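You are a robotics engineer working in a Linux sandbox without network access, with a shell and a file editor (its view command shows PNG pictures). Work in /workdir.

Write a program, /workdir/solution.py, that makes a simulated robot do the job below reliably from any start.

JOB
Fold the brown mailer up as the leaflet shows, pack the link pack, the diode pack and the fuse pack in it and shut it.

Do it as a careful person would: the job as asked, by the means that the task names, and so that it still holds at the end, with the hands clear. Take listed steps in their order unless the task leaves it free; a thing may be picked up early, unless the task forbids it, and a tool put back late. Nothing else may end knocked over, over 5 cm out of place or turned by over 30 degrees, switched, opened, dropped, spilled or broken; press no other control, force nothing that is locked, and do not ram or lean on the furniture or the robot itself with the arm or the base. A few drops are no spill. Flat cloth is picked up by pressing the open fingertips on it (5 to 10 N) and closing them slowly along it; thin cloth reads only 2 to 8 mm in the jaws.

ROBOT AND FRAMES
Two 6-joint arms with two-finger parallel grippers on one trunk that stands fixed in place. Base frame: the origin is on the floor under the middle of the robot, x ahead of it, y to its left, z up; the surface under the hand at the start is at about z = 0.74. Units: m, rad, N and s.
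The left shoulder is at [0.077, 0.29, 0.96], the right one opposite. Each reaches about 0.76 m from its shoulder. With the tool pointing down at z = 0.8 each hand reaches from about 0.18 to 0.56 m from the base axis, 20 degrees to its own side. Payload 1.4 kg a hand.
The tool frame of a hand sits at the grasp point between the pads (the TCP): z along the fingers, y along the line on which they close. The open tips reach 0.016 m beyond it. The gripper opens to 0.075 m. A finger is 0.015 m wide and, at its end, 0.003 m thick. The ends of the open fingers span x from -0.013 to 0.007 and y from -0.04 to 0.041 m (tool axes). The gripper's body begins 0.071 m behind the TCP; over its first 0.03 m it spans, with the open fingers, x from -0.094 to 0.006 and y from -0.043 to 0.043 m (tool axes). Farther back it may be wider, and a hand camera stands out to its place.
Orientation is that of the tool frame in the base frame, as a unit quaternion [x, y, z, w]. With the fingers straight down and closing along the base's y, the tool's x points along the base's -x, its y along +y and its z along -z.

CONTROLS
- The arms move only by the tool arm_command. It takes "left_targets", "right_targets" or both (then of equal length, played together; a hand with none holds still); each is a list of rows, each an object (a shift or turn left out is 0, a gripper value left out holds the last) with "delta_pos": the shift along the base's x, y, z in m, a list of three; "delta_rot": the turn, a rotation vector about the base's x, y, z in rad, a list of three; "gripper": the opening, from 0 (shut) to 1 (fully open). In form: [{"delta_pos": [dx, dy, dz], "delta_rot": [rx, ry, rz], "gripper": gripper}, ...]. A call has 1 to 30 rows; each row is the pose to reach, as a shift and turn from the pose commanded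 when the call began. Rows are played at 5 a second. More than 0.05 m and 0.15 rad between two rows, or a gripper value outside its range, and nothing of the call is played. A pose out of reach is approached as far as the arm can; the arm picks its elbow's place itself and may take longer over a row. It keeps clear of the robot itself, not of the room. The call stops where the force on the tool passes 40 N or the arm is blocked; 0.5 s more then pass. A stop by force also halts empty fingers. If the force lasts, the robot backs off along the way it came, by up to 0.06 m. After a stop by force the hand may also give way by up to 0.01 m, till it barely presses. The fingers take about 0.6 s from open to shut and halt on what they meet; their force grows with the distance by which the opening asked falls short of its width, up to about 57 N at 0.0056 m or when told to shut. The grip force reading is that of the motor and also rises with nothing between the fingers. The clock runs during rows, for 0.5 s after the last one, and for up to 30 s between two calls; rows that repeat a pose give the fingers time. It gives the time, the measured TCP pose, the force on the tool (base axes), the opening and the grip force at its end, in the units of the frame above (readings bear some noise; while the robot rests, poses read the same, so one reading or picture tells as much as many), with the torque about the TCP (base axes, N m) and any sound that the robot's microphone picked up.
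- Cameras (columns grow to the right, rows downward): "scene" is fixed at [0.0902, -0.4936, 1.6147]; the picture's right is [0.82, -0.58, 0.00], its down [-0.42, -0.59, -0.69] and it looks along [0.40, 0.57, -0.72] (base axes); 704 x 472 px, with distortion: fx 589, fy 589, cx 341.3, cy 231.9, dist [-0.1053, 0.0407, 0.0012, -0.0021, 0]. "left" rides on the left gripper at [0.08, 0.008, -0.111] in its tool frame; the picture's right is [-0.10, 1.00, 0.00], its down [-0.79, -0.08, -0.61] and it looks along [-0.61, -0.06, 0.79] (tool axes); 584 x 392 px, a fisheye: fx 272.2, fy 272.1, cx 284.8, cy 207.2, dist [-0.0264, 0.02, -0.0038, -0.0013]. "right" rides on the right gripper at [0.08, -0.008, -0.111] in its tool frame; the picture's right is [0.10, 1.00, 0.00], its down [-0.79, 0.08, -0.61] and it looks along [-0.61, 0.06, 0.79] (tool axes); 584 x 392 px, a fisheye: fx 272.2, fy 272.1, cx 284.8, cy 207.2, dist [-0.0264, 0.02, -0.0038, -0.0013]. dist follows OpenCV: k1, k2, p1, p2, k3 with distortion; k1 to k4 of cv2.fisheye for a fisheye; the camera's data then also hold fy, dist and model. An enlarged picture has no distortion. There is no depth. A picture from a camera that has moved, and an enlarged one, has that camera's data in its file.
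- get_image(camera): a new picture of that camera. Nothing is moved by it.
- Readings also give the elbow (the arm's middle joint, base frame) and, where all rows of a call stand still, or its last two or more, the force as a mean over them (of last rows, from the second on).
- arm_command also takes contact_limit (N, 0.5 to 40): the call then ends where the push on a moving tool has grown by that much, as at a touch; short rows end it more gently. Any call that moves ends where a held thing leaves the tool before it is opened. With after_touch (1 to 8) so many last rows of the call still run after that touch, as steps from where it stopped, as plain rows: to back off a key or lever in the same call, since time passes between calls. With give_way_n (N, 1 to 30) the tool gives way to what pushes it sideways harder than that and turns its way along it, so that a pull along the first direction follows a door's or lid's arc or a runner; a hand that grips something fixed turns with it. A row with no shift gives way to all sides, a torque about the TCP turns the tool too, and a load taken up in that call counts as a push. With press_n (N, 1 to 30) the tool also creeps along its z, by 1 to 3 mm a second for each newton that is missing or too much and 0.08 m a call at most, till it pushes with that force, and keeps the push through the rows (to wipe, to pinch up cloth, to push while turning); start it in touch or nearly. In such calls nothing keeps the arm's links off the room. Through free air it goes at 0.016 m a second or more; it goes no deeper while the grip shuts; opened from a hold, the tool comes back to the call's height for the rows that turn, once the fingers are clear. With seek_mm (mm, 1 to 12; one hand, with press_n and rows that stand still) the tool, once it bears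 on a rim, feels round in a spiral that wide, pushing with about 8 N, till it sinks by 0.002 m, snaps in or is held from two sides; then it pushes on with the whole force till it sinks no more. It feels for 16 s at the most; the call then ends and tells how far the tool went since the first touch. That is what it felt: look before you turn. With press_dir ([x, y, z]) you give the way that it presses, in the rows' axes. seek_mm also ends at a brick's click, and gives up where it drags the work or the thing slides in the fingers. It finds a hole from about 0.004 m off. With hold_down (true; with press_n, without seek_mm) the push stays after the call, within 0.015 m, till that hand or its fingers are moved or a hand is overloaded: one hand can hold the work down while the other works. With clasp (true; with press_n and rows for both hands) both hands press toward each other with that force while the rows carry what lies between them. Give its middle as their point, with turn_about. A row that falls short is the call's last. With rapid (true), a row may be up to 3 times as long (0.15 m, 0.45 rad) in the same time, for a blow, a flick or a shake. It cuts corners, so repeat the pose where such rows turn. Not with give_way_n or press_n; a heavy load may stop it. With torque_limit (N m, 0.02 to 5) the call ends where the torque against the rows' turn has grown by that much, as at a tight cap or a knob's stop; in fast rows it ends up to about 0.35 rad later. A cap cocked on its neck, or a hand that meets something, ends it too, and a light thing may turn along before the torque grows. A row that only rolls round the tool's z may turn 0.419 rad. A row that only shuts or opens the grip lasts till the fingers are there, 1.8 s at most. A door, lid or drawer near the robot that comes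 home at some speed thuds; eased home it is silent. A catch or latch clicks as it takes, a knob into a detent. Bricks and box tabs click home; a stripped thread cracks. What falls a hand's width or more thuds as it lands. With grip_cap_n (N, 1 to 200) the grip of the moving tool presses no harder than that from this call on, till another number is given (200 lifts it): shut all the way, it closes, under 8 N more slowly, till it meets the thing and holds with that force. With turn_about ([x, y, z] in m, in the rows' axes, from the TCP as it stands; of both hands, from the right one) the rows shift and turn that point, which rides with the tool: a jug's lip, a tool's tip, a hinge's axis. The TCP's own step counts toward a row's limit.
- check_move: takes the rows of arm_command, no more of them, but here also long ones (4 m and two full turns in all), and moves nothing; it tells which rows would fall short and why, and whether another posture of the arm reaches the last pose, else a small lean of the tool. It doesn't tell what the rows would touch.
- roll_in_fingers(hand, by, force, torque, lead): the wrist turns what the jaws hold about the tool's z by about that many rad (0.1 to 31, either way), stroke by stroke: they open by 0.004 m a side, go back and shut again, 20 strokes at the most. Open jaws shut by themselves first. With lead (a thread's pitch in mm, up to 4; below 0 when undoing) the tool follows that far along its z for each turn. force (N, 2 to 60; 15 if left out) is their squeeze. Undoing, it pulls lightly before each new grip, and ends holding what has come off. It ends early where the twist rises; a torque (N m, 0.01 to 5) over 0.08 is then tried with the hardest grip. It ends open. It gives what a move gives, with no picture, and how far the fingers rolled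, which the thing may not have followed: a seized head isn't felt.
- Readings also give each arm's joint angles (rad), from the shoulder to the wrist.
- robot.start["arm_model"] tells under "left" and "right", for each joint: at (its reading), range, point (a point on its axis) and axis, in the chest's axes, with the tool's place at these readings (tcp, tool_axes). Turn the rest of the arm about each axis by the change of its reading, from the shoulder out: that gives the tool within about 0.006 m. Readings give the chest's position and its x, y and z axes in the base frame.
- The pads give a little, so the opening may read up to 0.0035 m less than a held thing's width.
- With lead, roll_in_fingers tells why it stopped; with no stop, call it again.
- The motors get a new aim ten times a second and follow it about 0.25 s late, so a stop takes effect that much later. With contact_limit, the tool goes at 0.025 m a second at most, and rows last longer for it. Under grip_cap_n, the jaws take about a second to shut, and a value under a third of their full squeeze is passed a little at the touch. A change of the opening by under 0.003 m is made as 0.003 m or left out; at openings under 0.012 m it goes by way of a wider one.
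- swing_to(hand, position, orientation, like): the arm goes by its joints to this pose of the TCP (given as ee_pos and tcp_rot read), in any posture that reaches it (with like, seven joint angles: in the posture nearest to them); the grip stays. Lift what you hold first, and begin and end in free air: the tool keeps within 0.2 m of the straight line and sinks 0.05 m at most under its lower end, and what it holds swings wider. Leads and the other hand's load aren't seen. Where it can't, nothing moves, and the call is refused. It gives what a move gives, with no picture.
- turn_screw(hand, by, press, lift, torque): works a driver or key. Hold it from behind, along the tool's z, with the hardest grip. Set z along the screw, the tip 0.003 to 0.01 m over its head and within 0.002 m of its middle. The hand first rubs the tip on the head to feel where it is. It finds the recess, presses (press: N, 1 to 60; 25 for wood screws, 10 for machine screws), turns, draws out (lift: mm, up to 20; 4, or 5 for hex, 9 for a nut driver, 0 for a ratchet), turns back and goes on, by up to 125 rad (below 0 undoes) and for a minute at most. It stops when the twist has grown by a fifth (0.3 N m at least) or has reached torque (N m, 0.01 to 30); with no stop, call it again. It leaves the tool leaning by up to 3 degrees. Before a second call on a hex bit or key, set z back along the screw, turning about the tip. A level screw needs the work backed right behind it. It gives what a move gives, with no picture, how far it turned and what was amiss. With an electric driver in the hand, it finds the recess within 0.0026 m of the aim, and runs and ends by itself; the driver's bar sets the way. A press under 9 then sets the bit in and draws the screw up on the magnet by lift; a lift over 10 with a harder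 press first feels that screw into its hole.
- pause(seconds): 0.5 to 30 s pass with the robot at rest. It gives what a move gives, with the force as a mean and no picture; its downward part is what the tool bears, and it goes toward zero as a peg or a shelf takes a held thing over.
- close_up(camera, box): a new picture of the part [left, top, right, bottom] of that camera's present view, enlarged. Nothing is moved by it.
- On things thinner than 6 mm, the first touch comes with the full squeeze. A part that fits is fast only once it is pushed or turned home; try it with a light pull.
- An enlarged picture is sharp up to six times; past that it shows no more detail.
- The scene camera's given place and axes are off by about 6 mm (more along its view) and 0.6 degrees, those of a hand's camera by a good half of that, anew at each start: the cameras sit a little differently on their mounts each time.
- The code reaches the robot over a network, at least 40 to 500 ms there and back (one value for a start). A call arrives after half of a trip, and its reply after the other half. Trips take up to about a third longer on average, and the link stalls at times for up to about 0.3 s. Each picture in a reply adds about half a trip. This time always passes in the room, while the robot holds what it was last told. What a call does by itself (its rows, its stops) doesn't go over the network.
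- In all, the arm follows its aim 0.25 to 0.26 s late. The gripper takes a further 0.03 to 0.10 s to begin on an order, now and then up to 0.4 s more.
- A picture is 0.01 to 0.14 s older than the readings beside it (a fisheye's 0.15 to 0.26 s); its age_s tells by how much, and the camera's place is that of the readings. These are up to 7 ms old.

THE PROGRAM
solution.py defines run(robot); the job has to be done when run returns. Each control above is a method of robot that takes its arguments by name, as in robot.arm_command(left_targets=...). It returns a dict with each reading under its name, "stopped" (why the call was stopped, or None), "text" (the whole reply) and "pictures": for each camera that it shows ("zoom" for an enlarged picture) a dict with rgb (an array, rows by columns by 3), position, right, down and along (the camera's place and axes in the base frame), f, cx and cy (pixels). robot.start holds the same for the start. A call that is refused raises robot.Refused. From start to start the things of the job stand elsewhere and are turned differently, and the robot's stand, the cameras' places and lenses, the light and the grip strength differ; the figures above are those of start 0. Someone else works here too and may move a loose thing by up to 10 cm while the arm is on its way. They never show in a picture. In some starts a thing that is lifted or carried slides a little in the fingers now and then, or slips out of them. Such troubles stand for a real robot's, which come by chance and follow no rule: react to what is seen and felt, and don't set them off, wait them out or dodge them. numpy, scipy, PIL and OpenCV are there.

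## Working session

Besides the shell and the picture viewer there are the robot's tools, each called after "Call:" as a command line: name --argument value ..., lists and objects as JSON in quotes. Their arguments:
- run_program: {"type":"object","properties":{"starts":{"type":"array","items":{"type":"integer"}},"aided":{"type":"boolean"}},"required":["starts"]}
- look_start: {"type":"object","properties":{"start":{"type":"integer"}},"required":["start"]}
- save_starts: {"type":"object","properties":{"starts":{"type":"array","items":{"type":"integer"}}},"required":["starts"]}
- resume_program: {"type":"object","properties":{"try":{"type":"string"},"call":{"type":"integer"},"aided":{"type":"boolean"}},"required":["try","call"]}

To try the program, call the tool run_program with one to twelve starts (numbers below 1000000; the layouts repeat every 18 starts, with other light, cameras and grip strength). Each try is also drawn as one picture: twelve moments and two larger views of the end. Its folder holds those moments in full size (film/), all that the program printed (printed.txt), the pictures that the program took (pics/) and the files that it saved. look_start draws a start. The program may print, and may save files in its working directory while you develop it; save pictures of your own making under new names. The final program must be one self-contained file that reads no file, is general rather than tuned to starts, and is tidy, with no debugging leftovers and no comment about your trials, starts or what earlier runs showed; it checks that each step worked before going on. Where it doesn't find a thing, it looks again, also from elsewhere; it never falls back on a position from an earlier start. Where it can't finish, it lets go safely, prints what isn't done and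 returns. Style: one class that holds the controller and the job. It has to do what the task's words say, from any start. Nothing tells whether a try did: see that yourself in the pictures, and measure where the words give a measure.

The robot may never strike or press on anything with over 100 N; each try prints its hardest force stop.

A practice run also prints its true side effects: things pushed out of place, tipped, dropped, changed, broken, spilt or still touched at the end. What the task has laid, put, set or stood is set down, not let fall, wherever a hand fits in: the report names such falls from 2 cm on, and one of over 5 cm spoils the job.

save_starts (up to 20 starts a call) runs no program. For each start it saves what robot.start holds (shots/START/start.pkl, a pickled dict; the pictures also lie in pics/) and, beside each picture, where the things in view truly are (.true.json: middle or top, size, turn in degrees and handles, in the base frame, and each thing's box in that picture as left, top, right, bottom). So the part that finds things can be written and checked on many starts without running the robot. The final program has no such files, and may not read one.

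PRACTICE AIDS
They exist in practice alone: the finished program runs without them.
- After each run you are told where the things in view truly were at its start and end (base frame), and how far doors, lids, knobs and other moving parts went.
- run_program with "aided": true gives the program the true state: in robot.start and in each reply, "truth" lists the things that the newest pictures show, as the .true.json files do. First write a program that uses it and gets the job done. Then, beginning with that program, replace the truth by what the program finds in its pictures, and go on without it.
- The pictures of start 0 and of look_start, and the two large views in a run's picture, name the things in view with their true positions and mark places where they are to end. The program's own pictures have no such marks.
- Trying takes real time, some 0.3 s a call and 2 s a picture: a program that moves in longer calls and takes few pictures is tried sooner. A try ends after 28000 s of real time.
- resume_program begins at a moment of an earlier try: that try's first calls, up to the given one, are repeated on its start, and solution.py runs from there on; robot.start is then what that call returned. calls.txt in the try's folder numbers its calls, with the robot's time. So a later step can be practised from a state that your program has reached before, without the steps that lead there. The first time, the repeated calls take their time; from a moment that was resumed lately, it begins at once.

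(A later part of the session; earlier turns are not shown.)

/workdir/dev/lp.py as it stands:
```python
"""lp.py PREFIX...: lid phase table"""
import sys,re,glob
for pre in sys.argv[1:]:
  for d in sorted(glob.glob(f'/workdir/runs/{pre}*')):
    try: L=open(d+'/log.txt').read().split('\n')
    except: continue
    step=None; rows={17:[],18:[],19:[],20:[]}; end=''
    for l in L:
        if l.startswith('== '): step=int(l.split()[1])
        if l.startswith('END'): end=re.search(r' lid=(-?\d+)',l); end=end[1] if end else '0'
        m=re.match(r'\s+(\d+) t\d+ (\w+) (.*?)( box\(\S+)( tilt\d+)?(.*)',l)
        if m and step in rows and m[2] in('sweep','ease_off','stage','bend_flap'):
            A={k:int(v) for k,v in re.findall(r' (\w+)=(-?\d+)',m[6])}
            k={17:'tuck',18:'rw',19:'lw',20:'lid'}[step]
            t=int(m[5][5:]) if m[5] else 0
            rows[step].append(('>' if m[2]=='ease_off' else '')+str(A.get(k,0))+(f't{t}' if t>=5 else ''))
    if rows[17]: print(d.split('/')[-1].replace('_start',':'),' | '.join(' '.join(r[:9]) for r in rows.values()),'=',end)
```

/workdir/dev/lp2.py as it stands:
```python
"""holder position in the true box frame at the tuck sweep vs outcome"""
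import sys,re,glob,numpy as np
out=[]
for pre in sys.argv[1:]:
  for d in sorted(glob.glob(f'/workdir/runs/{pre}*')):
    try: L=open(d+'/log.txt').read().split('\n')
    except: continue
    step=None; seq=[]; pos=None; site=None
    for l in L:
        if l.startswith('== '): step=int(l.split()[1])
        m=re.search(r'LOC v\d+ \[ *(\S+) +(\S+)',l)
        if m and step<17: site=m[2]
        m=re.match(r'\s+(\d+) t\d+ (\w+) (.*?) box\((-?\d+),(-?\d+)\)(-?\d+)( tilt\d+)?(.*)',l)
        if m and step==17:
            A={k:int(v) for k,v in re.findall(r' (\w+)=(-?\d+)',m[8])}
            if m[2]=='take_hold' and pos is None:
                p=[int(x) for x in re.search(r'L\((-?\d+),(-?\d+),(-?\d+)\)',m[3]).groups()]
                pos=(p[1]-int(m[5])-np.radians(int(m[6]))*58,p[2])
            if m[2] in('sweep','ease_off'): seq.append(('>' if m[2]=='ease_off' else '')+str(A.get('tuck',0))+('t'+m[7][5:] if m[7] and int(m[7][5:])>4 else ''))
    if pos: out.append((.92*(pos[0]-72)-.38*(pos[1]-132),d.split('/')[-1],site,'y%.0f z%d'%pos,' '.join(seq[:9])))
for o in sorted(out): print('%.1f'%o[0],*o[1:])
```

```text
truly, parts that move: brown mailer left front ear turns from 90 (shut) to 0 (open) degrees: -0 at the start, -23.2 to 149.9 on the way, 89.5 at the end; brown mailer front wall turns from 90 (shut) to 0 (open) degrees: 0 at the start, 0 to 144.9 on the way, 89.6 at the end; brown mailer left outer wall turns from 90 (shut) to 0 (open) degrees: -0 at the start, -0.1 to 90.5 on the way, 89.6 at the end; brown mailer left wall top turns from 90 (shut) to 0 (open) degrees: 0 at the start, 0 to 83.8 on the way, 82.5 at the end; brown mailer left inner wall turns from 90 (shut) to 0 (open) degrees: 0 at the start, 0 to 134.5 on the way, 96.9 at the end; brown mailer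 right front ear turns from 90 (shut) to 0 (open) degrees: -0 at the start, -23.2 to 150.4 on the way, 89.5 at the end; brown mailer right wall top turns from 90 (shut) to 0 (open) degrees: 0 at the start, -0.8 to 89.5 on the way, 87.6 at the end; brown mailer right inner wall turns from 90 (shut) to 0 (open) degrees: 0 at the start, 0 to 136.6 on the way, 91.7 at the end
Setback: the lid caught on the tray
Setback: the grip missed the card
Setback: the grip missed the card
Setback: the grip missed the card
Stopped: the grip missed the card. Not done: shut the lid
END shut the lid 420 942  box(5,2)-2 front=90 back=90 lid=6 tuck=84 lfe=90 lbe=90 lo=90 lt=82 li=97 lw=79 rw=86

start 89: the program ran to its end; ended at 875 s after 442 calls; force stops 0; side effects: none; picture: runs/081_start89/film.png
truly, at the start (base frame, m): brown mailer middle [0.392, 0.054, 0.741], turned -126.0 degrees; link pack middle [0.3, -0.24, 0.748], turned -41.0 degrees; brown mailer inside top [0.395, 0.051, 0.743], turned -126.0 degrees; diode pack middle [0.494, -0.282, 0.748], turned 77.0 degrees; fuse pack middle [0.655, 0.283, 0.748], turned -61.0 degrees; brown mailer front wall middle [0.32, 0.106, 0.741], turned to 0.0 degrees (shut 90.0, open 0.0); brown mailer left front ear middle [0.394, 0.206, 0.741], turned to -0.0 degrees (shut 90.0, open 0.0); brown mailer right front ear middle [0.248, 0.003, 0.741], turned to -0.0 degrees (shut 90.0, open 0.0); brown mailer right inner wall middle [0.271, -0.114, 0.741], turned to 0.0 degrees (shut 90.0, open 0.0); brown mailer right wall top middle [0.292, -0.086, 0.741], turned to 0.0 degrees (shut 90.0, open 0.0); brown mailer left outer wall middle [0.471, 0.164, 0.741], turned to -0.0 degrees (shut 90.0, open 0.0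); brown mailer right outer wall middle [0.313, -0.057, 0.741], turned to -0.0 degrees (shut 90.0, open 0.0); brown mailer right back ear middle [0.39, -0.099, 0.741], turned to 0.0 degrees (shut 90.0, open 0.0); brown mailer left wall top middle [0.492, 0.193, 0.741], turned to 0.0 degrees (shut 90.0, open 0.0); brown mailer back wall middle [0.464, 0.002, 0.741], turned to -0.0 degrees (shut 90.0, open 0.0); brown mailer right lid wing middle [0.468, -0.144, 0.741], turned to 0.0 degrees (shut 90.0, open 0.0)
truly, at the end (base frame, m): link pack middle [0.393, -0.021, 0.751], turned -3.0 degrees; brown mailer inside top [0.398, 0.032, 0.743], turned -93.0 degrees; diode pack middle [0.4, 0.036, 0.751], turned -4.0 degrees; fuse pack middle [0.401, 0.092, 0.751], turned -3.0 degrees; brown mailer right lid wing middle [0.417, -0.062, 0.859], turned to 87.7 degrees (shut 90.0, open 0.0); brown mailer right wall top middle [0.389, -0.068, 0.807], turned to 87.8 degrees (shut 90.0, open 0.0); brown mailer right outer wall middle [0.389, -0.072, 0.774], turned to 89.6 degrees (shut 90.0, open 0.0); brown mailer right inner wall middle [0.389, -0.065, 0.775], turned to 91.6 degrees (shut 90.0, open 0.0); brown mailer left lid wing middle [0.427, 0.127, 0.859], turned to 77.6 degrees (shut 90.0, open 0.0); brown mailer left wall top middle [0.399, 0.132, 0.806], turned to 93.5 degrees (shut 90.0, open 0.0); brown mailer left outer wall middle [0.4, 0.135, 0.774], turned to 89.6 degrees (shut 90.0, open 0.0); brown mailer left inner wall middle [0.399, 0.128, 0.774], turned to 85.8 degrees (shut 90.0, open 0.0); brown mailer tuck flap middle [0.411, 0.031, 0.92], turned to 76.4 degrees (shut 90.0, open 0.0); brown mailer lid middle [0.445, 0.029, 0.861], turned to 5.6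 degrees (shut 90.0, open 0.0); brown mailer front wall middle [0.338, 0.035, 0.774], turned to 89.5 degrees (shut 90.0, open 0.0); four-stud strip middle [0.33, -0.35, 0.745], turned -3.0 degrees
truly, parts that move: brown mailer front wall turns from 90 (shut) to 0 (open) degrees: 0 at the start, 0 to 146 on the way, 89.5 at the end; brown mailer left front ear turns from 90 (shut) to 0 (open) degrees: -0 at the start, -26.4 to 149.4 on the way, 89.5 at the end; brown mailer right front ear turns from 90 (shut) to 0 (open) degrees: -0 at the start, -26.4 to 150.2 on the way, 89.5 at the end; brown mailer right inner wall turns from 90 (shut) to 0 (open) degrees: 0 at the start, 0 to 136.6 on the way, 91.6 at the end; brown mailer right wall top turns from 90 (shut) to 0 (open) degrees: 0 at the start, -1 to 88.7 on the way, 87.8 at the end; brown mailer left outer wall turns from 90 (shut) to 0 (open) degrees: -0 at the start, -0.1 to 90.4 on the way, 89.6 at the end; brown mailer right outer wall turns from 90 (shut) to 0 (open) degrees: -0 at the start, -0.1 to 90.5 on the way, 89.6 at the end; brown mailer right back ear turns from 90 (shut) to 0 (open) degrees: 0 at the start, 0 to 161.5 on the way, 89.5 at the end
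Setback: the lid caught on the tray
Setback: the grip missed the card
Setback: the grip missed the card
Setback: the grip missed the card
Stopped: the grip missed the card. Not done: shut the lid
END shut the lid 442 875  box(1,-0)0 lfe=90 lo=90 lt=94 li=86 lw=78 rfe=90 rbe=90 ro=90 rt=88 ri=92 rw=88
```

```bash
cd /workdir; python3 dev/lp.py 081; python3 dev/lp2.py 081; for s in 82 84 73; do echo "######## $s"; python3 dev/lg.py 081_start$s 19 20 | cut -c1-200 | sed -e 's/\[[a-z]*([-0-9,]*)[-0-9,]*\] *//g' | grep -v "^LOC" | head -26; done
```

```text
081:73 23 32 56 73 94 126 >74 | 69 122 159 >90 | 61 119 140 >79 | 4 5 20 51 73 71 91 = 91
081:74 17 22 46 72 105 143 >85 | 66 121 151 >86 | 57 120 139 >79 | 3 6 16 47 73 70 91 = 0
081:75 18 28 53 75 102 133 >78 78 | 66 122 156 >89 | 45 121 140 >79 | 3 5 19 48 76 73 91 = 0
081:76 15 28 55 73 97 142 >84 | 69 125 156 >88 | 62 120 140 >79 | 3 4 18 46 75 71 91 = 0
081:77 21 36 59 78 104 136 >80 | 68 122 157 >89 | 64 120 139 >79 | 4 6 19 48 77 73 91 = 0
081:78 24 42 65 83 101 116 >68 | 65 123 154 >87 | 40 41 65 >34 72 124 156 >89 | 5 7 21 45 74 72 91 = 91
081:79 20 36 58 78 102 132 >78 78 78 |  |  |  = 0
081:81 17 31 53 73 99 142 >84 | 69 127 157 >89 | 57 123 139 >79 | 4 6 15 42 70 74 91 = 0
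081:82 15 25 49 75 104t5 121t6 >71t6 | 71t6 123t7 152t9 >86t9 | 51 114 131 >74 | 9 10 18 21 = 0
081:84 16 20 32 71 102 142 >84 | 69 119 147 >83 | 60 118 138 >79 | 2 4 17 27 = 0
081:85 19 34 60 76 103 127 >75 | 67 120 151 >86 | 50 100 139 >79 | 3 5 13 22 = 6
081:89 14 23 59 75 100 142 >84 | 65 125 156 >88 | 57 115 137 >78 | 3 5 18 19 21 = 0
11.8 081_start78 0.08 y77 z113 24 42 65 83 101 116 >68
13.9 081_start79 0.091 y78 z110 20 36 58 78 102 132 >78 78 78
14.4 081_start75 0.055 y79 z111 18 28 53 75 102 133 >78 78
14.6 081_start77 0.09 y80 z113 21 36 59 78 104 136 >80
15.2 081_start74 0.09 y79 z109 17 22 46 72 105 143 >85
17.2 081_start82 0.055 y80 z106 15 25 49 75 104t5 121t6 >71t6
18.2 081_start84 0.062 y81 z106 16 20 32 71 102 142 >84
18.5 081_start85 0.058 y81 z105 19 34 60 76 103 127 >75
18.7 081_start81 0.049 y82 z107 17 31 53 73 99 142 >84
19.2 081_start89 0.056 y83 z108 14 23 59 75 100 142 >84
20.2 081_start73 0.048 y82 z103 23 32 56 73 94 126 >74
21.8 081_start76 0.059 y85 z106 15 28 55 73 97 142 >84
######## 82
== 19 fold the left wing call 391 t 748
392 fold_wing L(85,172,143)e(-3,2,-5)g0.0f[-10,-3,0] box(-3,-8)1 tilt4
393 fold_wing L(84,130,112)e(-4,0,-6)g0.0f[1,1,1]
394 sweep L(20,113,114)e(-1,2,-2)g0.0f[6,3,-2] box(-5,-9)2 tilt4 lw=51
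395 sweep L(24,74,116)e(-5,2,-5)g0.0f[0,3,4] box(-5,-10)1 tilt4 lw=114
396 sweep L(59,68,115)e(2,9,-10)g0.0f[0,3,3] box(-0,-17)-1 tilt4 lid=1 lw=131
397 ease_off L(-10,163,133)e(-1,2,-3)g0.0f[5,0,-3] lw=74
400 steady R(-58,66,30)e(-6,4,-13)g2.0f[4,-5,0] box(-4,-8)1 tilt4 lid=4
401 release R(-59,66,111)e(-1,-0,1)g35f[-1,-1,-4] box(-3,-9)1 tuck=60
== 20 shut the lid call 405 t 780
406 shut L(56,23,202)e(1,4,-5)g60f[-8,4,-3] box(1,2)-0
407 stage L(27,22,159)e(-12,2,-0)g48f[7,-2,4] lid=9 tuck=104
408 stage L(28,21,150)e(-10,3,1)g34f[7,-1,6] tuck=123
409 stage L(14,19,134)e(4,2,8)g37f[6,-2,4] lid=18 tuck=131
410 stage L(-3,14,118)e(15,-6,22)g38f[5,-2,5] box(-15,-2)4 tilt1 lid=21 tuck=145 lt=95 li=85
411 rise_from_lid L(-34,105,232)e(-1,1,2)g60f[2,-4,1] box(-27,-1)7 lid=5 tuck=62
RECOVER the lid caught on the tray
412 withdraw L(-55,118,319)e(-2,-0,-6)g71f[-1,3,-4]
413 withdraw R(-72,168,238)e(-4,-1,2)g24f[0,2,-3]
419 grip_front R(-57,68,106)e(1,6,2)g33f[-5,2,1] box(0,3)1 tuck=65
420 grip_front R(-59,68,47)e(-2,6,3)g33f[0,1,3]
421 grip R(-58,66,47)e(-0,4,3)g2.6f[0,1,6] box(-1,3)-0
422 shift_tray R(-28,11,48)e(-2,6,4)g2.6f[-5,3,3] box(36,52)-6
423 release R(-49,72,135)e(7,4,8)g35f[-2,0,-4] box(0,2)0
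427 hold_lid_high L(53,166,160)e(2,0,3)g44f[-7,-1,-1] box(2,-0)-0
428 hold_lid_high L(53,77,119)e(2,5,2)g44f[6,4,-1] box(1,-21)-1 lw=88
######## 84
== 19 fold the left wing call 370 t 867
371 fold_wing L(85,175,143)e(-3,5,-5)g0.0f[-8,-2,-1]
372 fold_wing L(83,130,114)e(-5,-0,-5)g0.0f[1,0,1]
373 sweep L(16,113,113)e(-6,2,-3)g0.0f[5,4,-3] box(1,-3)-0 tilt3 lw=60
374 sweep L(25,75,115)e(-7,-1,-8)g0.0f[0,3,3] box(1,-3)-0 front=88 lw=118
375 sweep L(57,69,118)e(1,6,-9)g0.0f[-1,3,4] box(4,-6)-2 lid=-5 lw=138
376 ease_off L(-9,165,135)e(0,4,-1)g0.0f[0,-1,-3] lw=79
380 steady R(-55,64,42)e(3,2,-2)g2.5f[5,-2,3] box(1,-3)0 back=89 lid=-1
381 release R(-54,64,123)e(1,-1,1)g34f[-1,0,-3]
== 20 shut the lid call 385 t 904
386 shut L(61,22,203)e(5,3,-5)g59f[-9,3,-3] box(-1,1)0
387 stage L(34,20,156)e(-5,1,-3)g47f[7,0,3] lid=2 tuck=116
388 stage L(34,20,152)e(3,1,1)g33f[6,-1,3] lid=4 tuck=128
389 stage L(12,18,138)e(13,-1,12)g37f[4,-2,4] back=91 lid=17 tuck=130 li=91
390 stage L(1,15,121)e(28,-7,28)g37f[4,-1,5] box(-4,0)0 lid=27 tuck=140 lw=85 rw=85
391 rise_from_lid L(-24,106,236)e(5,0,6)g59f[4,-3,2] box(-15,2)4 lid=8 tuck=68 lw=78 rw=83
RECOVER the lid caught on the tray
392 withdraw L(-37,119,320)e(7,-0,-8)g71f[-3,0,-4]
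393 withdraw R(-60,212,243)e(-1,2,3)g25f[-1,1,-4]
399 hold_lid_high L(51,167,160)e(2,1,4)g44f[-6,-1,-1] box(0,1)-0
400 hold_lid_high L(51,75,117)e(2,3,0)g44f[0,2,2] box(-0,-23)-2 lw=91
401 grip L(52,74,117)e(3,2,0)g0.0f[0,2,3] lw=79
RECOVER the grip missed the card
402 withdraw L(53,109,202)e(3,-1,9)g25f[-1,-2,-3] box(-1,-26)-2
403 withdraw R(-59,209,242)e(3,4,9)g25f[0,0,-3]
408 grip_front R(-57,68,106)e(0,6,2)g34f[-5,3,0] box(1,6)-0 tuck=74
######## 73
== 19 fold the left wing call 373 t 732
374 fold_wing L(86,171,141)e(-2,1,-8)g0.0f[-8,-2,0]
375 fold_wing L(86,131,113)e(-2,1,-5)g0.0f[0,0,2]
376 sweep L(16,114,111)e(-5,3,-5)g0.0f[6,3,-2] box(2,-2)0 tilt3 lw=61
377 sweep L(27,76,115)e(-5,1,-8)g0.0f[0,2,2] box(2,-2)-1 front=88 lw=119
378 sweep L(58,68,117)e(2,8,-11)g0.0f[-1,3,4] box(6,-4)-3 lid=-6 lw=140
379 ease_off L(-9,163,132)e(0,2,-4)g0.0f[5,0,-2] lw=79
382 steady R(-58,66,41)e(-1,4,-3)g2.6f[6,-1,4] box(2,-3)-0 lid=-1
383 release R(-59,65,123)e(-1,-1,2)g34f[-1,0,-3]
== 20 shut the lid call 387 t 762
388 shut L(55,24,200)e(-0,5,-8)g59f[-8,3,-2] box(1,1)-1
389 stage L(30,24,155)e(-9,4,-4)g47f[7,-1,2] lid=4 tuck=112
390 stage L(33,23,152)e(-2,7,0)g34f[6,1,3] tuck=123
391 stage L(10,19,136)e(6,5,10)g35f[5,-1,6] box(-1,1)-1 lid=20 tuck=129
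392 stage L(-22,17,103)e(-1,1,8)g37f[2,-2,4] box(-2,-0)-1 lid=51 tuck=125 lw=88
393 stage L(-24,16,75)e(-2,-4,-3)g41f[0,1,6] box(8,0)-1 lid=73 tuck=116
394 stage L(-38,20,85)e(12,-1,-3)g60f[-4,3,2] box(6,0)0 lid=71 tuck=103
395 stage L(-44,22,64)e(12,-0,-6)g60f[-4,2,9] box(4,1)1 lid=91 tuck=88
397 rise_from_lid L(-77,113,229)e(-3,2,-1)g60f[4,-3,3]
END shut the lid 400 800.2  box(-1,0)0 lid=91 lfe=90 lbe=90 lo=90 lt=89 li=90 lw=89 rfe=90 rbe=90 ro=90 rt=88 ri=92 rw=90
```

```bash
cd /workdir && for s in 73 74 75 76 77 78 79 81 82 84 85 89; do echo -n "$s: "; python3 dev/lg.py 081_start$s 17 17 | grep LOC | grep -o "tuck=[0-9/!-]*\|lid=[0-9/!-]*" | tr '\n' ' '; echo -n " | "; python3 dev/lg.py 081_start$s 18 19 | grep LOC | grep -o "[lr]w=[0-9/!-]*" | tr '\n' ' '; echo; done; python3 dev/lg.py 081_start78 19 19 | cut -c1-200 | sed -e 's/\[[a-z]*([-0-9,]*)[-0-9,]*\] *//g' | head -12;  python3 dev/lg.py 081_start79 17 17 | cut -c1-200 | sed -e 's/\[[a-z]*([-0-9,]*)[-0-9,]*\] *//g' | sed -n 6,22p; grep -B2 -A1 "STOP" runs/081_start{75,78,81}/log.txt | cut -c1-230 | sed -e 's/\[[a-z]*([-0-9,]*)[-0-9,]*\] *//g'
```

```text
73: lid=-2/12! tuck=74/66!  | lw=1/5 lw=1/6 lw=1/7! rw=90/87 lw=79/88! lw=79/86! lw=79/78 
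74: lid=-1/4 tuck=85/78!  | lw=1/4 lw=1/5 lw=1/5 rw=86/82 lw=79/84 
75: lid=2/10! tuck=78/27! lid=2/15! tuck=78/71!  | lw=0/5 rw=89/78! lw=1/5 rw=89/66! lw=1/6 rw=89/79! lw=79/95! rw=89/79! rw=89/83 lw=79/79 rw=89/83 
76: lid=1/7! tuck=84/78!  | lw=1/-3 lw=1/-3 rw=88/82! lw=79/97! lw=79/106! lw=79/44! 
77: lid=-2/3 tuck=80/78  | lw=0/-4 lw=0/-4 lw=0/-4 rw=89/84 lw=79/97! lw=79/95! lw=79/80 
78: lid=-1/7! tuck=68/66  | lw=1/4 lw=-1/4 lw=-1/5 rw=87/78! lw=34/88! rw=87/77! lw=34/97! rw=87/78! lw=34/31 rw=87/78! rw=87/80! lw=89/79! rw=87/80! lw=89/85 rw=87/81! 
79: lid=-1/10! tuck=78/26! lid=-1/11! tuck=78/25! lid=1/13! tuck=78/25! lid=1/30! tuck=78/42!  | 
81: lid=-1/5 tuck=84/78!  | lw=2/-3 lw=1/6 lw=1/6 rw=89/87 lw=79/88! lw=79/86! lw=79/80 
82: lid=6/10 tuck=71/69  | lw=1/8! rw=86/96! lw=-1/5! rw=86/95! lw=-1/4 rw=86/52! rw=86/58! lw=74/89! rw=86/53! lw=74/78 rw=86/53! 
84: lid=-1/7! tuck=84/78!  | lw=0/-4 rw=83/90! lw=1/-4 rw=83/88 lw=1/-4 rw=83/78 lw=79/88! rw=83/78 lw=78/90! lw=78/78 
85: lid=-1/6! tuck=75/72  | lw=0/-3 rw=86/90 lw=1/-6! lw=1/-7! rw=86/80 lw=79/88! rw=86/81 lw=79/86! rw=86/81 lw=79/78 rw=86/81 
89: lid=0/4 tuck=84/78!  | lw=1/4 lw=1/5 lw=1/6 rw=88/80! lw=78/88! rw=88/81! lw=78/86! rw=88/82! lw=78/76 rw=88/82! 
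== 19 fold the left wing call 454 t 1037
455 fold_wing L(88,170,147)e(0,-0,-2)g0.0f[-11,-4,-1] box(-7,-8)-1
456 fold_wing L(87,132,118)e(-1,2,-0)g0.0f[0,1,2] box(-7,-9)-1
457 sweep L(21,114,116)e(-0,3,0)g0.0f[6,4,-3] box(-8,-9)-1 tilt2 front=90 lw=40 rt=89
458 sweep L(41,81,125)e(11,10,5)g0.0f[4,4,-2] box(-12,-13)-1 tilt1 lid=6
459 sweep L(65,65,123)e(17,18,5)g0.0f[1,6,4] box(-10,-21)-4 lid=3 lw=65
460 ease_off L(-8,161,136)e(1,-0,-0)g0.0f[1,-2,-3] box(-12,-19)-3 lw=34
LOC v81 [ 0.393  0.054 -3.144] 2.7s 0.85 off(0,-1)-0.2 back=91/86 lid=2/9! lfe=90/94 lw=34/88! rt=89/75! rw=87/77!
463 steady R(-64,74,35)e(-5,12,-9)g2.2f[4,-4,2] box(-7,-14)-0 tilt1
464 release R(-62,75,117)e(2,1,3)g35f[-2,0,-4] box(-7,-15)-1 lid=1
LOC v82 [ 0.386  0.04  -3.832] 1.6s 0.92 off(-1,-1)-0.5 lt=88/77! lw=34/97! rt=89/72! ri=90/82! rw=87/78!
LOC v83 [ 0.385  0.039 -3.798] 0.2s 0.98 off(0,0)-0.5 lt=88/75! lw=34/31 rt=89/72! ri=90/82! rw=87/78!
325 fold_tuck R(93,122,224)e(-1,2,-5)g0.0f[-10,1,-2]
326 fold_tuck R(91,30,219)e(-3,-0,-0)g0.0f[-11,3,-2]
327 sweep R(49,32,213)e(3,2,-7)g0.0f[12,-2,1] L(59,72,110)e(-1,0,-7)g2.4f[-6,2,13] box(0,-3)-1 tuck=20
328 sweep R(37,32,207)e(5,4,-12)g0.0f[13,-3,1] L(59,72,110)e(-1,0,-7)g2.4f[-10,2,13] box(0,-3)-2 tuck=36
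329 sweep R(19,32,203)e(2,6,-11)g0.0f[9,-3,3] L(60,74,110)e(-1,2,-7)g2.4f[-8,1,13] tuck=58
330 sweep R(13,32,188)e(1,7,-9)g0.0f[8,-2,4] L(60,73,110)e(-1,1,-7)g2.2f[-7,0,13] tuck=78
331 sweep R(14,32,170)e(2,9,-6)g0.0f[4,-2,5] L(62,73,110)e(1,1,-7)g2.2f[-5,-1,13] box(0,-3)-2 tilt1 tuck=102
333 sweep R(26,34,149)e(8,12,-9)g0.0f[-1,1,6] L(63,72,110)e(2,0,-7)g2.2f[1,1,13] box(2,-4)-1 tilt2 tuck=132
334 ease_off R(18,144,206)e(0,-1,-2)g0.0f[6,-2,0] tuck=78
LOC v62 [0.397 0.085 0.448] 0.3s 0.92 off(1,2)-0.3 back=90/83! lid=-1/10! tuck=78/26! lfe=90/80! lbe=90/79! lw=1/5 rw=-1/2
337 steady L(59,79,109)e(-1,7,-7)g2.2f[-4,2,13] box(1,2)-0 tilt1
338 fold_tuck R(93,121,225)e(-1,1,-4)g0.0f[-11,2,-2] box(1,1)1 tilt1
339 fold_tuck R(92,31,218)e(-2,1,-1)g0.0f[-10,4,-1]
340 sweep R(16,30,202)e(-30,0,-17)g0.0f[8,-3,0] L(61,79,109)e(1,7,-8)g2.2f[-2,5,13] box(1,1)1 tilt2
RECOVER the flap would not give way
341 steady L(61,79,109)e(0,7,-8)g2.2f[-1,3,12]
342 withdraw R(23,59,285)e(-0,-0,-3)g25f[-4,0,-2]
runs/081_start75/log.txt-  56 t98 pinch_up L(-13,211,1)e(-0,1,-1)g74.9f[2,-1,15] box(0,-0)1 
runs/081_start75/log.txt-  TEXT 57 stopped in row 4 (left hand): the force on the tool passed its limit at 40 N (the readings ['stopped in row 4 (left hand): the force on the tool passed its limit at 40 N (the readings are from af
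runs/081_start75/log.txt:  57 t100 pinch_up L(-11,209,1)e(0,0,0)g65.3f[0,1,4] box(-1,3)1  STOP stopped in row 4 (left hand): the force on the tool passed its limit at 40 N (the readings are from after the stop); the commanded pose
runs/081_start75/log.txt-  RECOVER stopped in row 4 (left hand): the force on the tool passed its limit at 40 N (the readings are from after the stop); the commanded pose is now the measured one
--
runs/081_start78/log.txt-  slide diode pack [0.444 0.124 9.   ] left [0.    0.176]
runs/081_start78/log.txt-  TEXT 379 stopped in row 8 (left hand): the force on the tool passed its limit at 40 N (the readings ['stopped in row 8 (left hand): the force on the tool passed its limit at 40 N (the readings are from a
runs/081_start78/log.txt:  379 t862 hover L(472,124,120)e(0,0,0)g0.0f[-2,0,-3] box(98,-56)5 front=90 back=90 lid=-2 tuck=-2 lfe=90 lbe=90 lo=90 lt=89 li=90 STOP stopped in row 8 (lef
runs/081_start78/log.txt-  RECOVER stopped in row 8 (left hand): the force on the tool passed its limit at 40 N (the readings are from after the stop); the commanded pose is now the measured one
--
runs/081_start81/log.txt-  85 t145 pinch_up R(-92,63,3)e(1,2,1)g74.3f[5,-2,10] box(2,1)-0 lt=-1 li=21 rt=-1 ri=21
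runs/081_start81/log.txt-  TEXT 86 stopped in row 4 (right hand): the force on the tool passed its limit at 40 N (the reading ['stopped in row 4 (right hand): the force on the tool passed its limit at 40 N (the readings are from a
runs/081_start81/log.txt:  86 t146 pinch_up R(-90,64,2)e(0,0,0)g64.7f[-2,1,5] box(0,1)-0 lt=-1 li=21 rt=-1 ri=21 STOP stopped in row 4 (right hand): the force on the tool passed its limit at 40 N (the readings are from after the s
runs/081_start81/log.txt-  RECOVER stopped in row 4 (right hand): the force on the tool passed its limit at 40 N (the readings are from after the stop); the commanded pose is now the measured one
```

```bash
cd /workdir && for s in 78 77; do python3 dev/lg.py 081_start$s 8 8 | cut -c1-200 | sed -e 's/\[[a-z]*([-0-9,]*)[-0-9,]*\] *//g' | grep -E "back_ear|LOC|steady" | tail -19; done; echo; for d in runs/08[01]_*; do s=${d#runs/}; echo -n "$s "; for k in 8 10; do python3 dev/lg.py $s $k $k | grep fold_back_ear | sed -n 2,3p | sed -e 's/\[[a-z]*([-0-9,]*)[-0-9,]*\] *//g' -e 's/^[0-9]* fold_back_ear //' -e 's/g0.0f\[[-0-9,]*\]//' -e 's/ \(back\|lid\|front\|.w\|.fe\)=[-0-9]*//g' | tr '\n' ' '; done; echo; done
```

```text
167 fold_back_ear R(58,92,20)e(27,21,3)g0.0f[-3,10,5] box(-7,6)-3 back=93 lid=-2 lw=4 rbe=51
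168 fold_back_ear R(25,170,78)e(1,-0,1)g0.0f[4,-2,-3] box(-6,5)-1 rbe=27
LOC v40 [0.373 0.09  0.682] 0.3s 0.98 off(2,0)-0.0 lw=2/-3
171 steady L(55,87,104)e(5,4,-3)g2.2f[0,-2,19] box(2,0)-0 back=91 lw=1
176 steady L(45,90,104)e(-5,7,-3)g2.2f[4,4,16] box(-18,2)2
LOC v41 [0.382 0.086 1.75 ] 0.1s 0.98 off(1,-0)-0.1 lw=-0/-4
180 steady L(50,87,104)e(1,4,-2)g2.2f[6,0,13] box(1,-0)-0 back=95 lid=-5
181 fold_back_ear R(77,173,60)e(-2,1,-4)g0.0f[-8,-1,1]
182 fold_back_ear R(87,127,15)e(-2,-0,1)g0.0f[-7,1,2]
184 fold_back_ear R(64,90,20)e(28,22,4)g0.0f[-4,10,5] box(-5,5)-2 back=92 lid=-2 lw=3 rbe=54
185 fold_back_ear R(28,169,81)e(4,-1,4)g0.0f[4,-3,-4] box(-7,6)-2 rbe=29
LOC v42 [0.373 0.091 0.273] 0.3s 0.97 off(1,1)-0.6 lw=4/-1
188 steady L(56,86,104)e(3,3,-3)g2.2f[-1,-2,20] box(1,0)-1 back=90
189 fold_back_ear R(77,174,60)e(-2,1,-3)g0.0f[-7,0,2] lw=1
190 fold_back_ear R(88,128,14)e(-1,0,-0)g0.0f[-7,2,4]
192 fold_back_ear R(43,65,21)e(7,-3,5)g0.0f[-4,3,3] box(2,0)0 rbe=161
193 fold_back_ear R(27,169,81)e(2,-1,3)g0.0f[4,-2,-4] rbe=92
LOC v43 [0.373 0.092 0.915] 0.2s 0.99 off(3,-0)-0.3
196 steady L(56,86,104)e(1,3,-3)g2.2f[5,0,15] box(2,-0)-0
150 steady L(51,86,102)e(0,3,-5)g2.2f[5,3,14] box(-1,-0)0 back=93 lid=-2
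155 steady L(42,87,102)e(-9,4,-5)g2.2f[6,2,15] box(-22,-1)1
LOC v37 [0.378 0.089 1.282] 0.1s 0.99 off(-0,-1)0.0
159 steady L(49,86,102)e(1,3,-5)g2.2f[5,2,15] box(-0,0)0 back=95 lid=-4
160 fold_back_ear R(76,175,58)e(-3,2,-6)g0.0f[-8,0,1] box(-0,-1)0
161 fold_back_ear R(84,126,12)e(-5,-1,-2)g0.0f[-8,1,3] box(-1,-1)0
163 fold_back_ear R(56,95,16)e(24,24,-0)g0.0f[-2,11,6] box(-7,3)-3 back=93 lw=5 rbe=49
164 fold_back_ear R(26,170,79)e(2,-0,2)g0.0f[4,-3,-4] box(-8,2)-3 rbe=26
LOC v38 [ 0.369  0.092 -0.895] 0.3s 0.97 off(1,-1)-0.8 lw=4/-1
167 steady L(56,85,102)e(3,2,-5)g2.2f[0,-2,20] box(1,-1)-1 back=90 lw=2
172 steady L(46,88,102)e(-7,5,-5)g2.2f[5,2,15] box(-16,-1)1
LOC v39 [0.384 0.089 1.153] 0.1s 0.98 off(-0,-0)0.2
176 steady L(51,85,102)e(-2,2,-5)g2.2f[5,0,15] box(-0,-0)0 back=93 lid=-3
177 fold_back_ear R(74,176,58)e(-5,4,-6)g0.0f[-8,0,1]
178 fold_back_ear R(83,126,11)e(-6,-1,-3)g0.0f[-8,1,2]
180 fold_back_ear R(40,68,17)e(3,-0,0)g0.0f[-4,3,3] rbe=160
181 fold_back_ear R(24,169,78)e(0,-1,1)g0.0f[4,-2,-3] rbe=92
LOC v40 [0.383 0.09  1.385] 0.3s 0.99 off(-0,-1)-0.1
184 steady L(59,85,102)e(2,2,-5)g2.2f[0,-1,20] box(-0,-1)-0 back=88 lid=1

080_start41 R(87,128,11)e(-2,0,-3) R(36,69,19)e(4,-2,2) box(-4,1)-1 rbe=154 L(86,129,8)e(-3,2,-6) L(30,71,13)e(-1,-0,-4) box(-3,-2)1 lbe=150 
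080_start46 R(88,127,14)e(-1,-0,1) R(37,70,20)e(5,-2,4) box(-2,2)-1 rbe=154 L(87,128,14)e(-2,0,-0) L(34,71,19)e(3,-1,2) lbe=146 
080_start49 R(88,127,16)e(-1,-0,2) R(36,70,19)e(5,-1,3) box(-1,1)-1 rbe=152 L(88,128,14)e(-1,0,-0) L(35,72,18)e(3,0,1) box(-1,-3)1 lbe=150 
080_start53 R(91,128,14)e(2,1,1) R(37,68,23)e(6,-4,6) box(-2,0)-0 rbe=161 L(87,130,14)e(-2,3,-0) L(35,71,18)e(4,-1,1) box(-2,-4)2 lbe=151 
080_start56 R(86,127,14)e(-3,-1,0) box(-1,-0)1 R(37,69,21)e(6,-2,4) box(-2,-0)-0 rbe=157 L(89,127,13)e(0,-0,-1) L(33,70,18)e(2,-2,1) box(-2,-4)2 lbe=151 
080_start58 R(86,127,13)e(-3,-0,-1) R(57,89,23)e(25,17,6) box(-11,8)-2 rbe=51 L(88,127,15)e(-1,-0,1) L(33,71,18)e(2,-1,1) box(-1,-3)1 lbe=149 
080_start60 R(88,129,14)e(-1,1,1) R(37,71,21)e(5,-1,4) box(-1,1)-1 rbe=156 L(88,130,13)e(-1,3,-1) L(33,72,18)e(2,1,1) box(-1,-2)1 lbe=152 
080_start61 R(87,127,15)e(-2,-0,1) R(36,67,21)e(5,-5,4) box(-1,1)-0 rbe=161 L(87,128,12)e(-2,1,-1) L(33,69,18)e(1,-2,2) box(-2,-2)2 lbe=153 
080_start65 R(82,129,10)e(-7,1,-4) R(36,70,20)e(5,-1,3) box(-1,1)-1 rbe=160 L(88,130,13)e(-1,2,-1) L(34,72,18)e(3,-0,1) box(-1,-3)2 lbe=151 
080_start66 R(81,129,8)e(-8,2,-5) box(-0,1)-0 R(36,70,23)e(4,-1,6) box(-1,1)-1 rbe=9 L(87,130,13)e(-2,2,-1) L(35,71,19)e(4,-1,2) box(-2,-2)0 lbe=153 
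080_start68 R(91,127,17)e(2,-1,3) R(38,69,23)e(6,-2,6) box(-1,2)-0 rbe=155 L(89,128,13)e(0,1,-1) L(33,71,17)e(1,-0,0) box(-2,-2)1 lbe=148 
080_start69 R(89,128,13)e(-0,0,-0) R(40,68,23)e(8,-3,6) box(-3,2)-0 rbe=163 L(89,130,14)e(0,2,0) L(34,72,19)e(2,0,2) box(-3,-1)1 lbe=157 
081_start73 R(83,128,11)e(-6,0,-3) R(36,72,20)e(4,0,3) box(-0,1)-0 rbe=152 L(89,130,14)e(0,2,-0) L(35,71,19)e(4,-0,2) box(-0,-3)1 lbe=156 
081_start74 R(87,127,14)e(-2,-0,-0) R(38,69,21)e(6,-3,5) box(-1,-0)0 rbe=158 L(87,127,13)e(-2,-0,-0) L(33,70,18)e(2,-2,1) box(-2,-4)1 lbe=151 
081_start75 R(88,128,14)e(-1,0,-0) R(38,71,20)e(6,-0,3) box(1,1)1 rbe=150 L(86,130,11)e(-3,2,-3) box(-0,-1)-0 L(33,73,17)e(1,1,0) box(-1,-1)1 lbe=146 
081_start76 R(89,127,14)e(0,-0,-0) box(-1,0)0 R(38,69,22)e(6,-3,6) box(-2,0)0 rbe=159 L(88,127,14)e(-1,0,0) L(33,70,17)e(1,-1,0) box(-3,-2)1 lbe=150 
081_start77 R(84,126,12)e(-5,-1,-2) box(-1,-1)0 R(56,95,16)e(24,24,-0) box(-7,3)-3 rbe=49 L(85,128,12)e(-4,1,-2) L(30,71,16)e(-1,-0,-1) box(-2,-3)1 lbe=148 
081_start78 R(88,128,14)e(-1,1,0) R(58,92,20)e(27,21,3) box(-7,6)-3 rbe=51 L(88,130,13)e(-1,2,-1) L(33,71,17)e(1,-0,1) box(-2,-3)1 lbe=151 
081_start79 R(86,126,15)e(-3,-1,1) R(39,70,22)e(7,-2,5) box(-1,1)-0 rbe=161 L(88,125,13)e(-1,-2,-1) L(32,71,19)e(0,-0,3) box(-0,-3)1 lbe=147 
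081_start81 R(87,128,13)e(-2,1,-1) R(35,71,18)e(3,-0,2) box(-1,3)-0 rbe=152 L(89,128,12)e(-0,1,-2) L(35,72,19)e(3,1,2) box(-3,-2)1 lbe=152 
081_start82 R(88,127,14)e(-1,0,0) R(37,68,22)e(6,-4,5) box(-1,2)-1 rbe=157 L(88,129,14)e(-1,2,0) L(35,71,18)e(3,-0,1) box(-2,-1)1 lbe=152 
081_start84 R(89,128,15)e(0,1,1) R(38,69,22)e(7,-2,5) box(-2,1)-1 rbe=159 L(87,129,13)e(-2,1,-1) L(33,70,18)e(1,-1,1) box(-2,-2)1 lbe=150 
081_start85 R(84,128,13)e(-5,1,-1) box(-1,1)-1 R(37,69,21)e(5,-3,4) box(-3,2)-1 rbe=158 L(89,128,15)e(-0,0,1) L(34,71,18)e(2,-1,1) box(-2,-1)1 lbe=154 
081_start89 R(88,128,14)e(-1,1,0) R(38,69,23)e(6,-3,6) box(-3,1)-1 rbe=162 L(88,128,13)e(-1,0,-1) box(1,-2)1 L(33,71,16)e(1,-0,-0) box(-2,-3)2 lbe=145 
```

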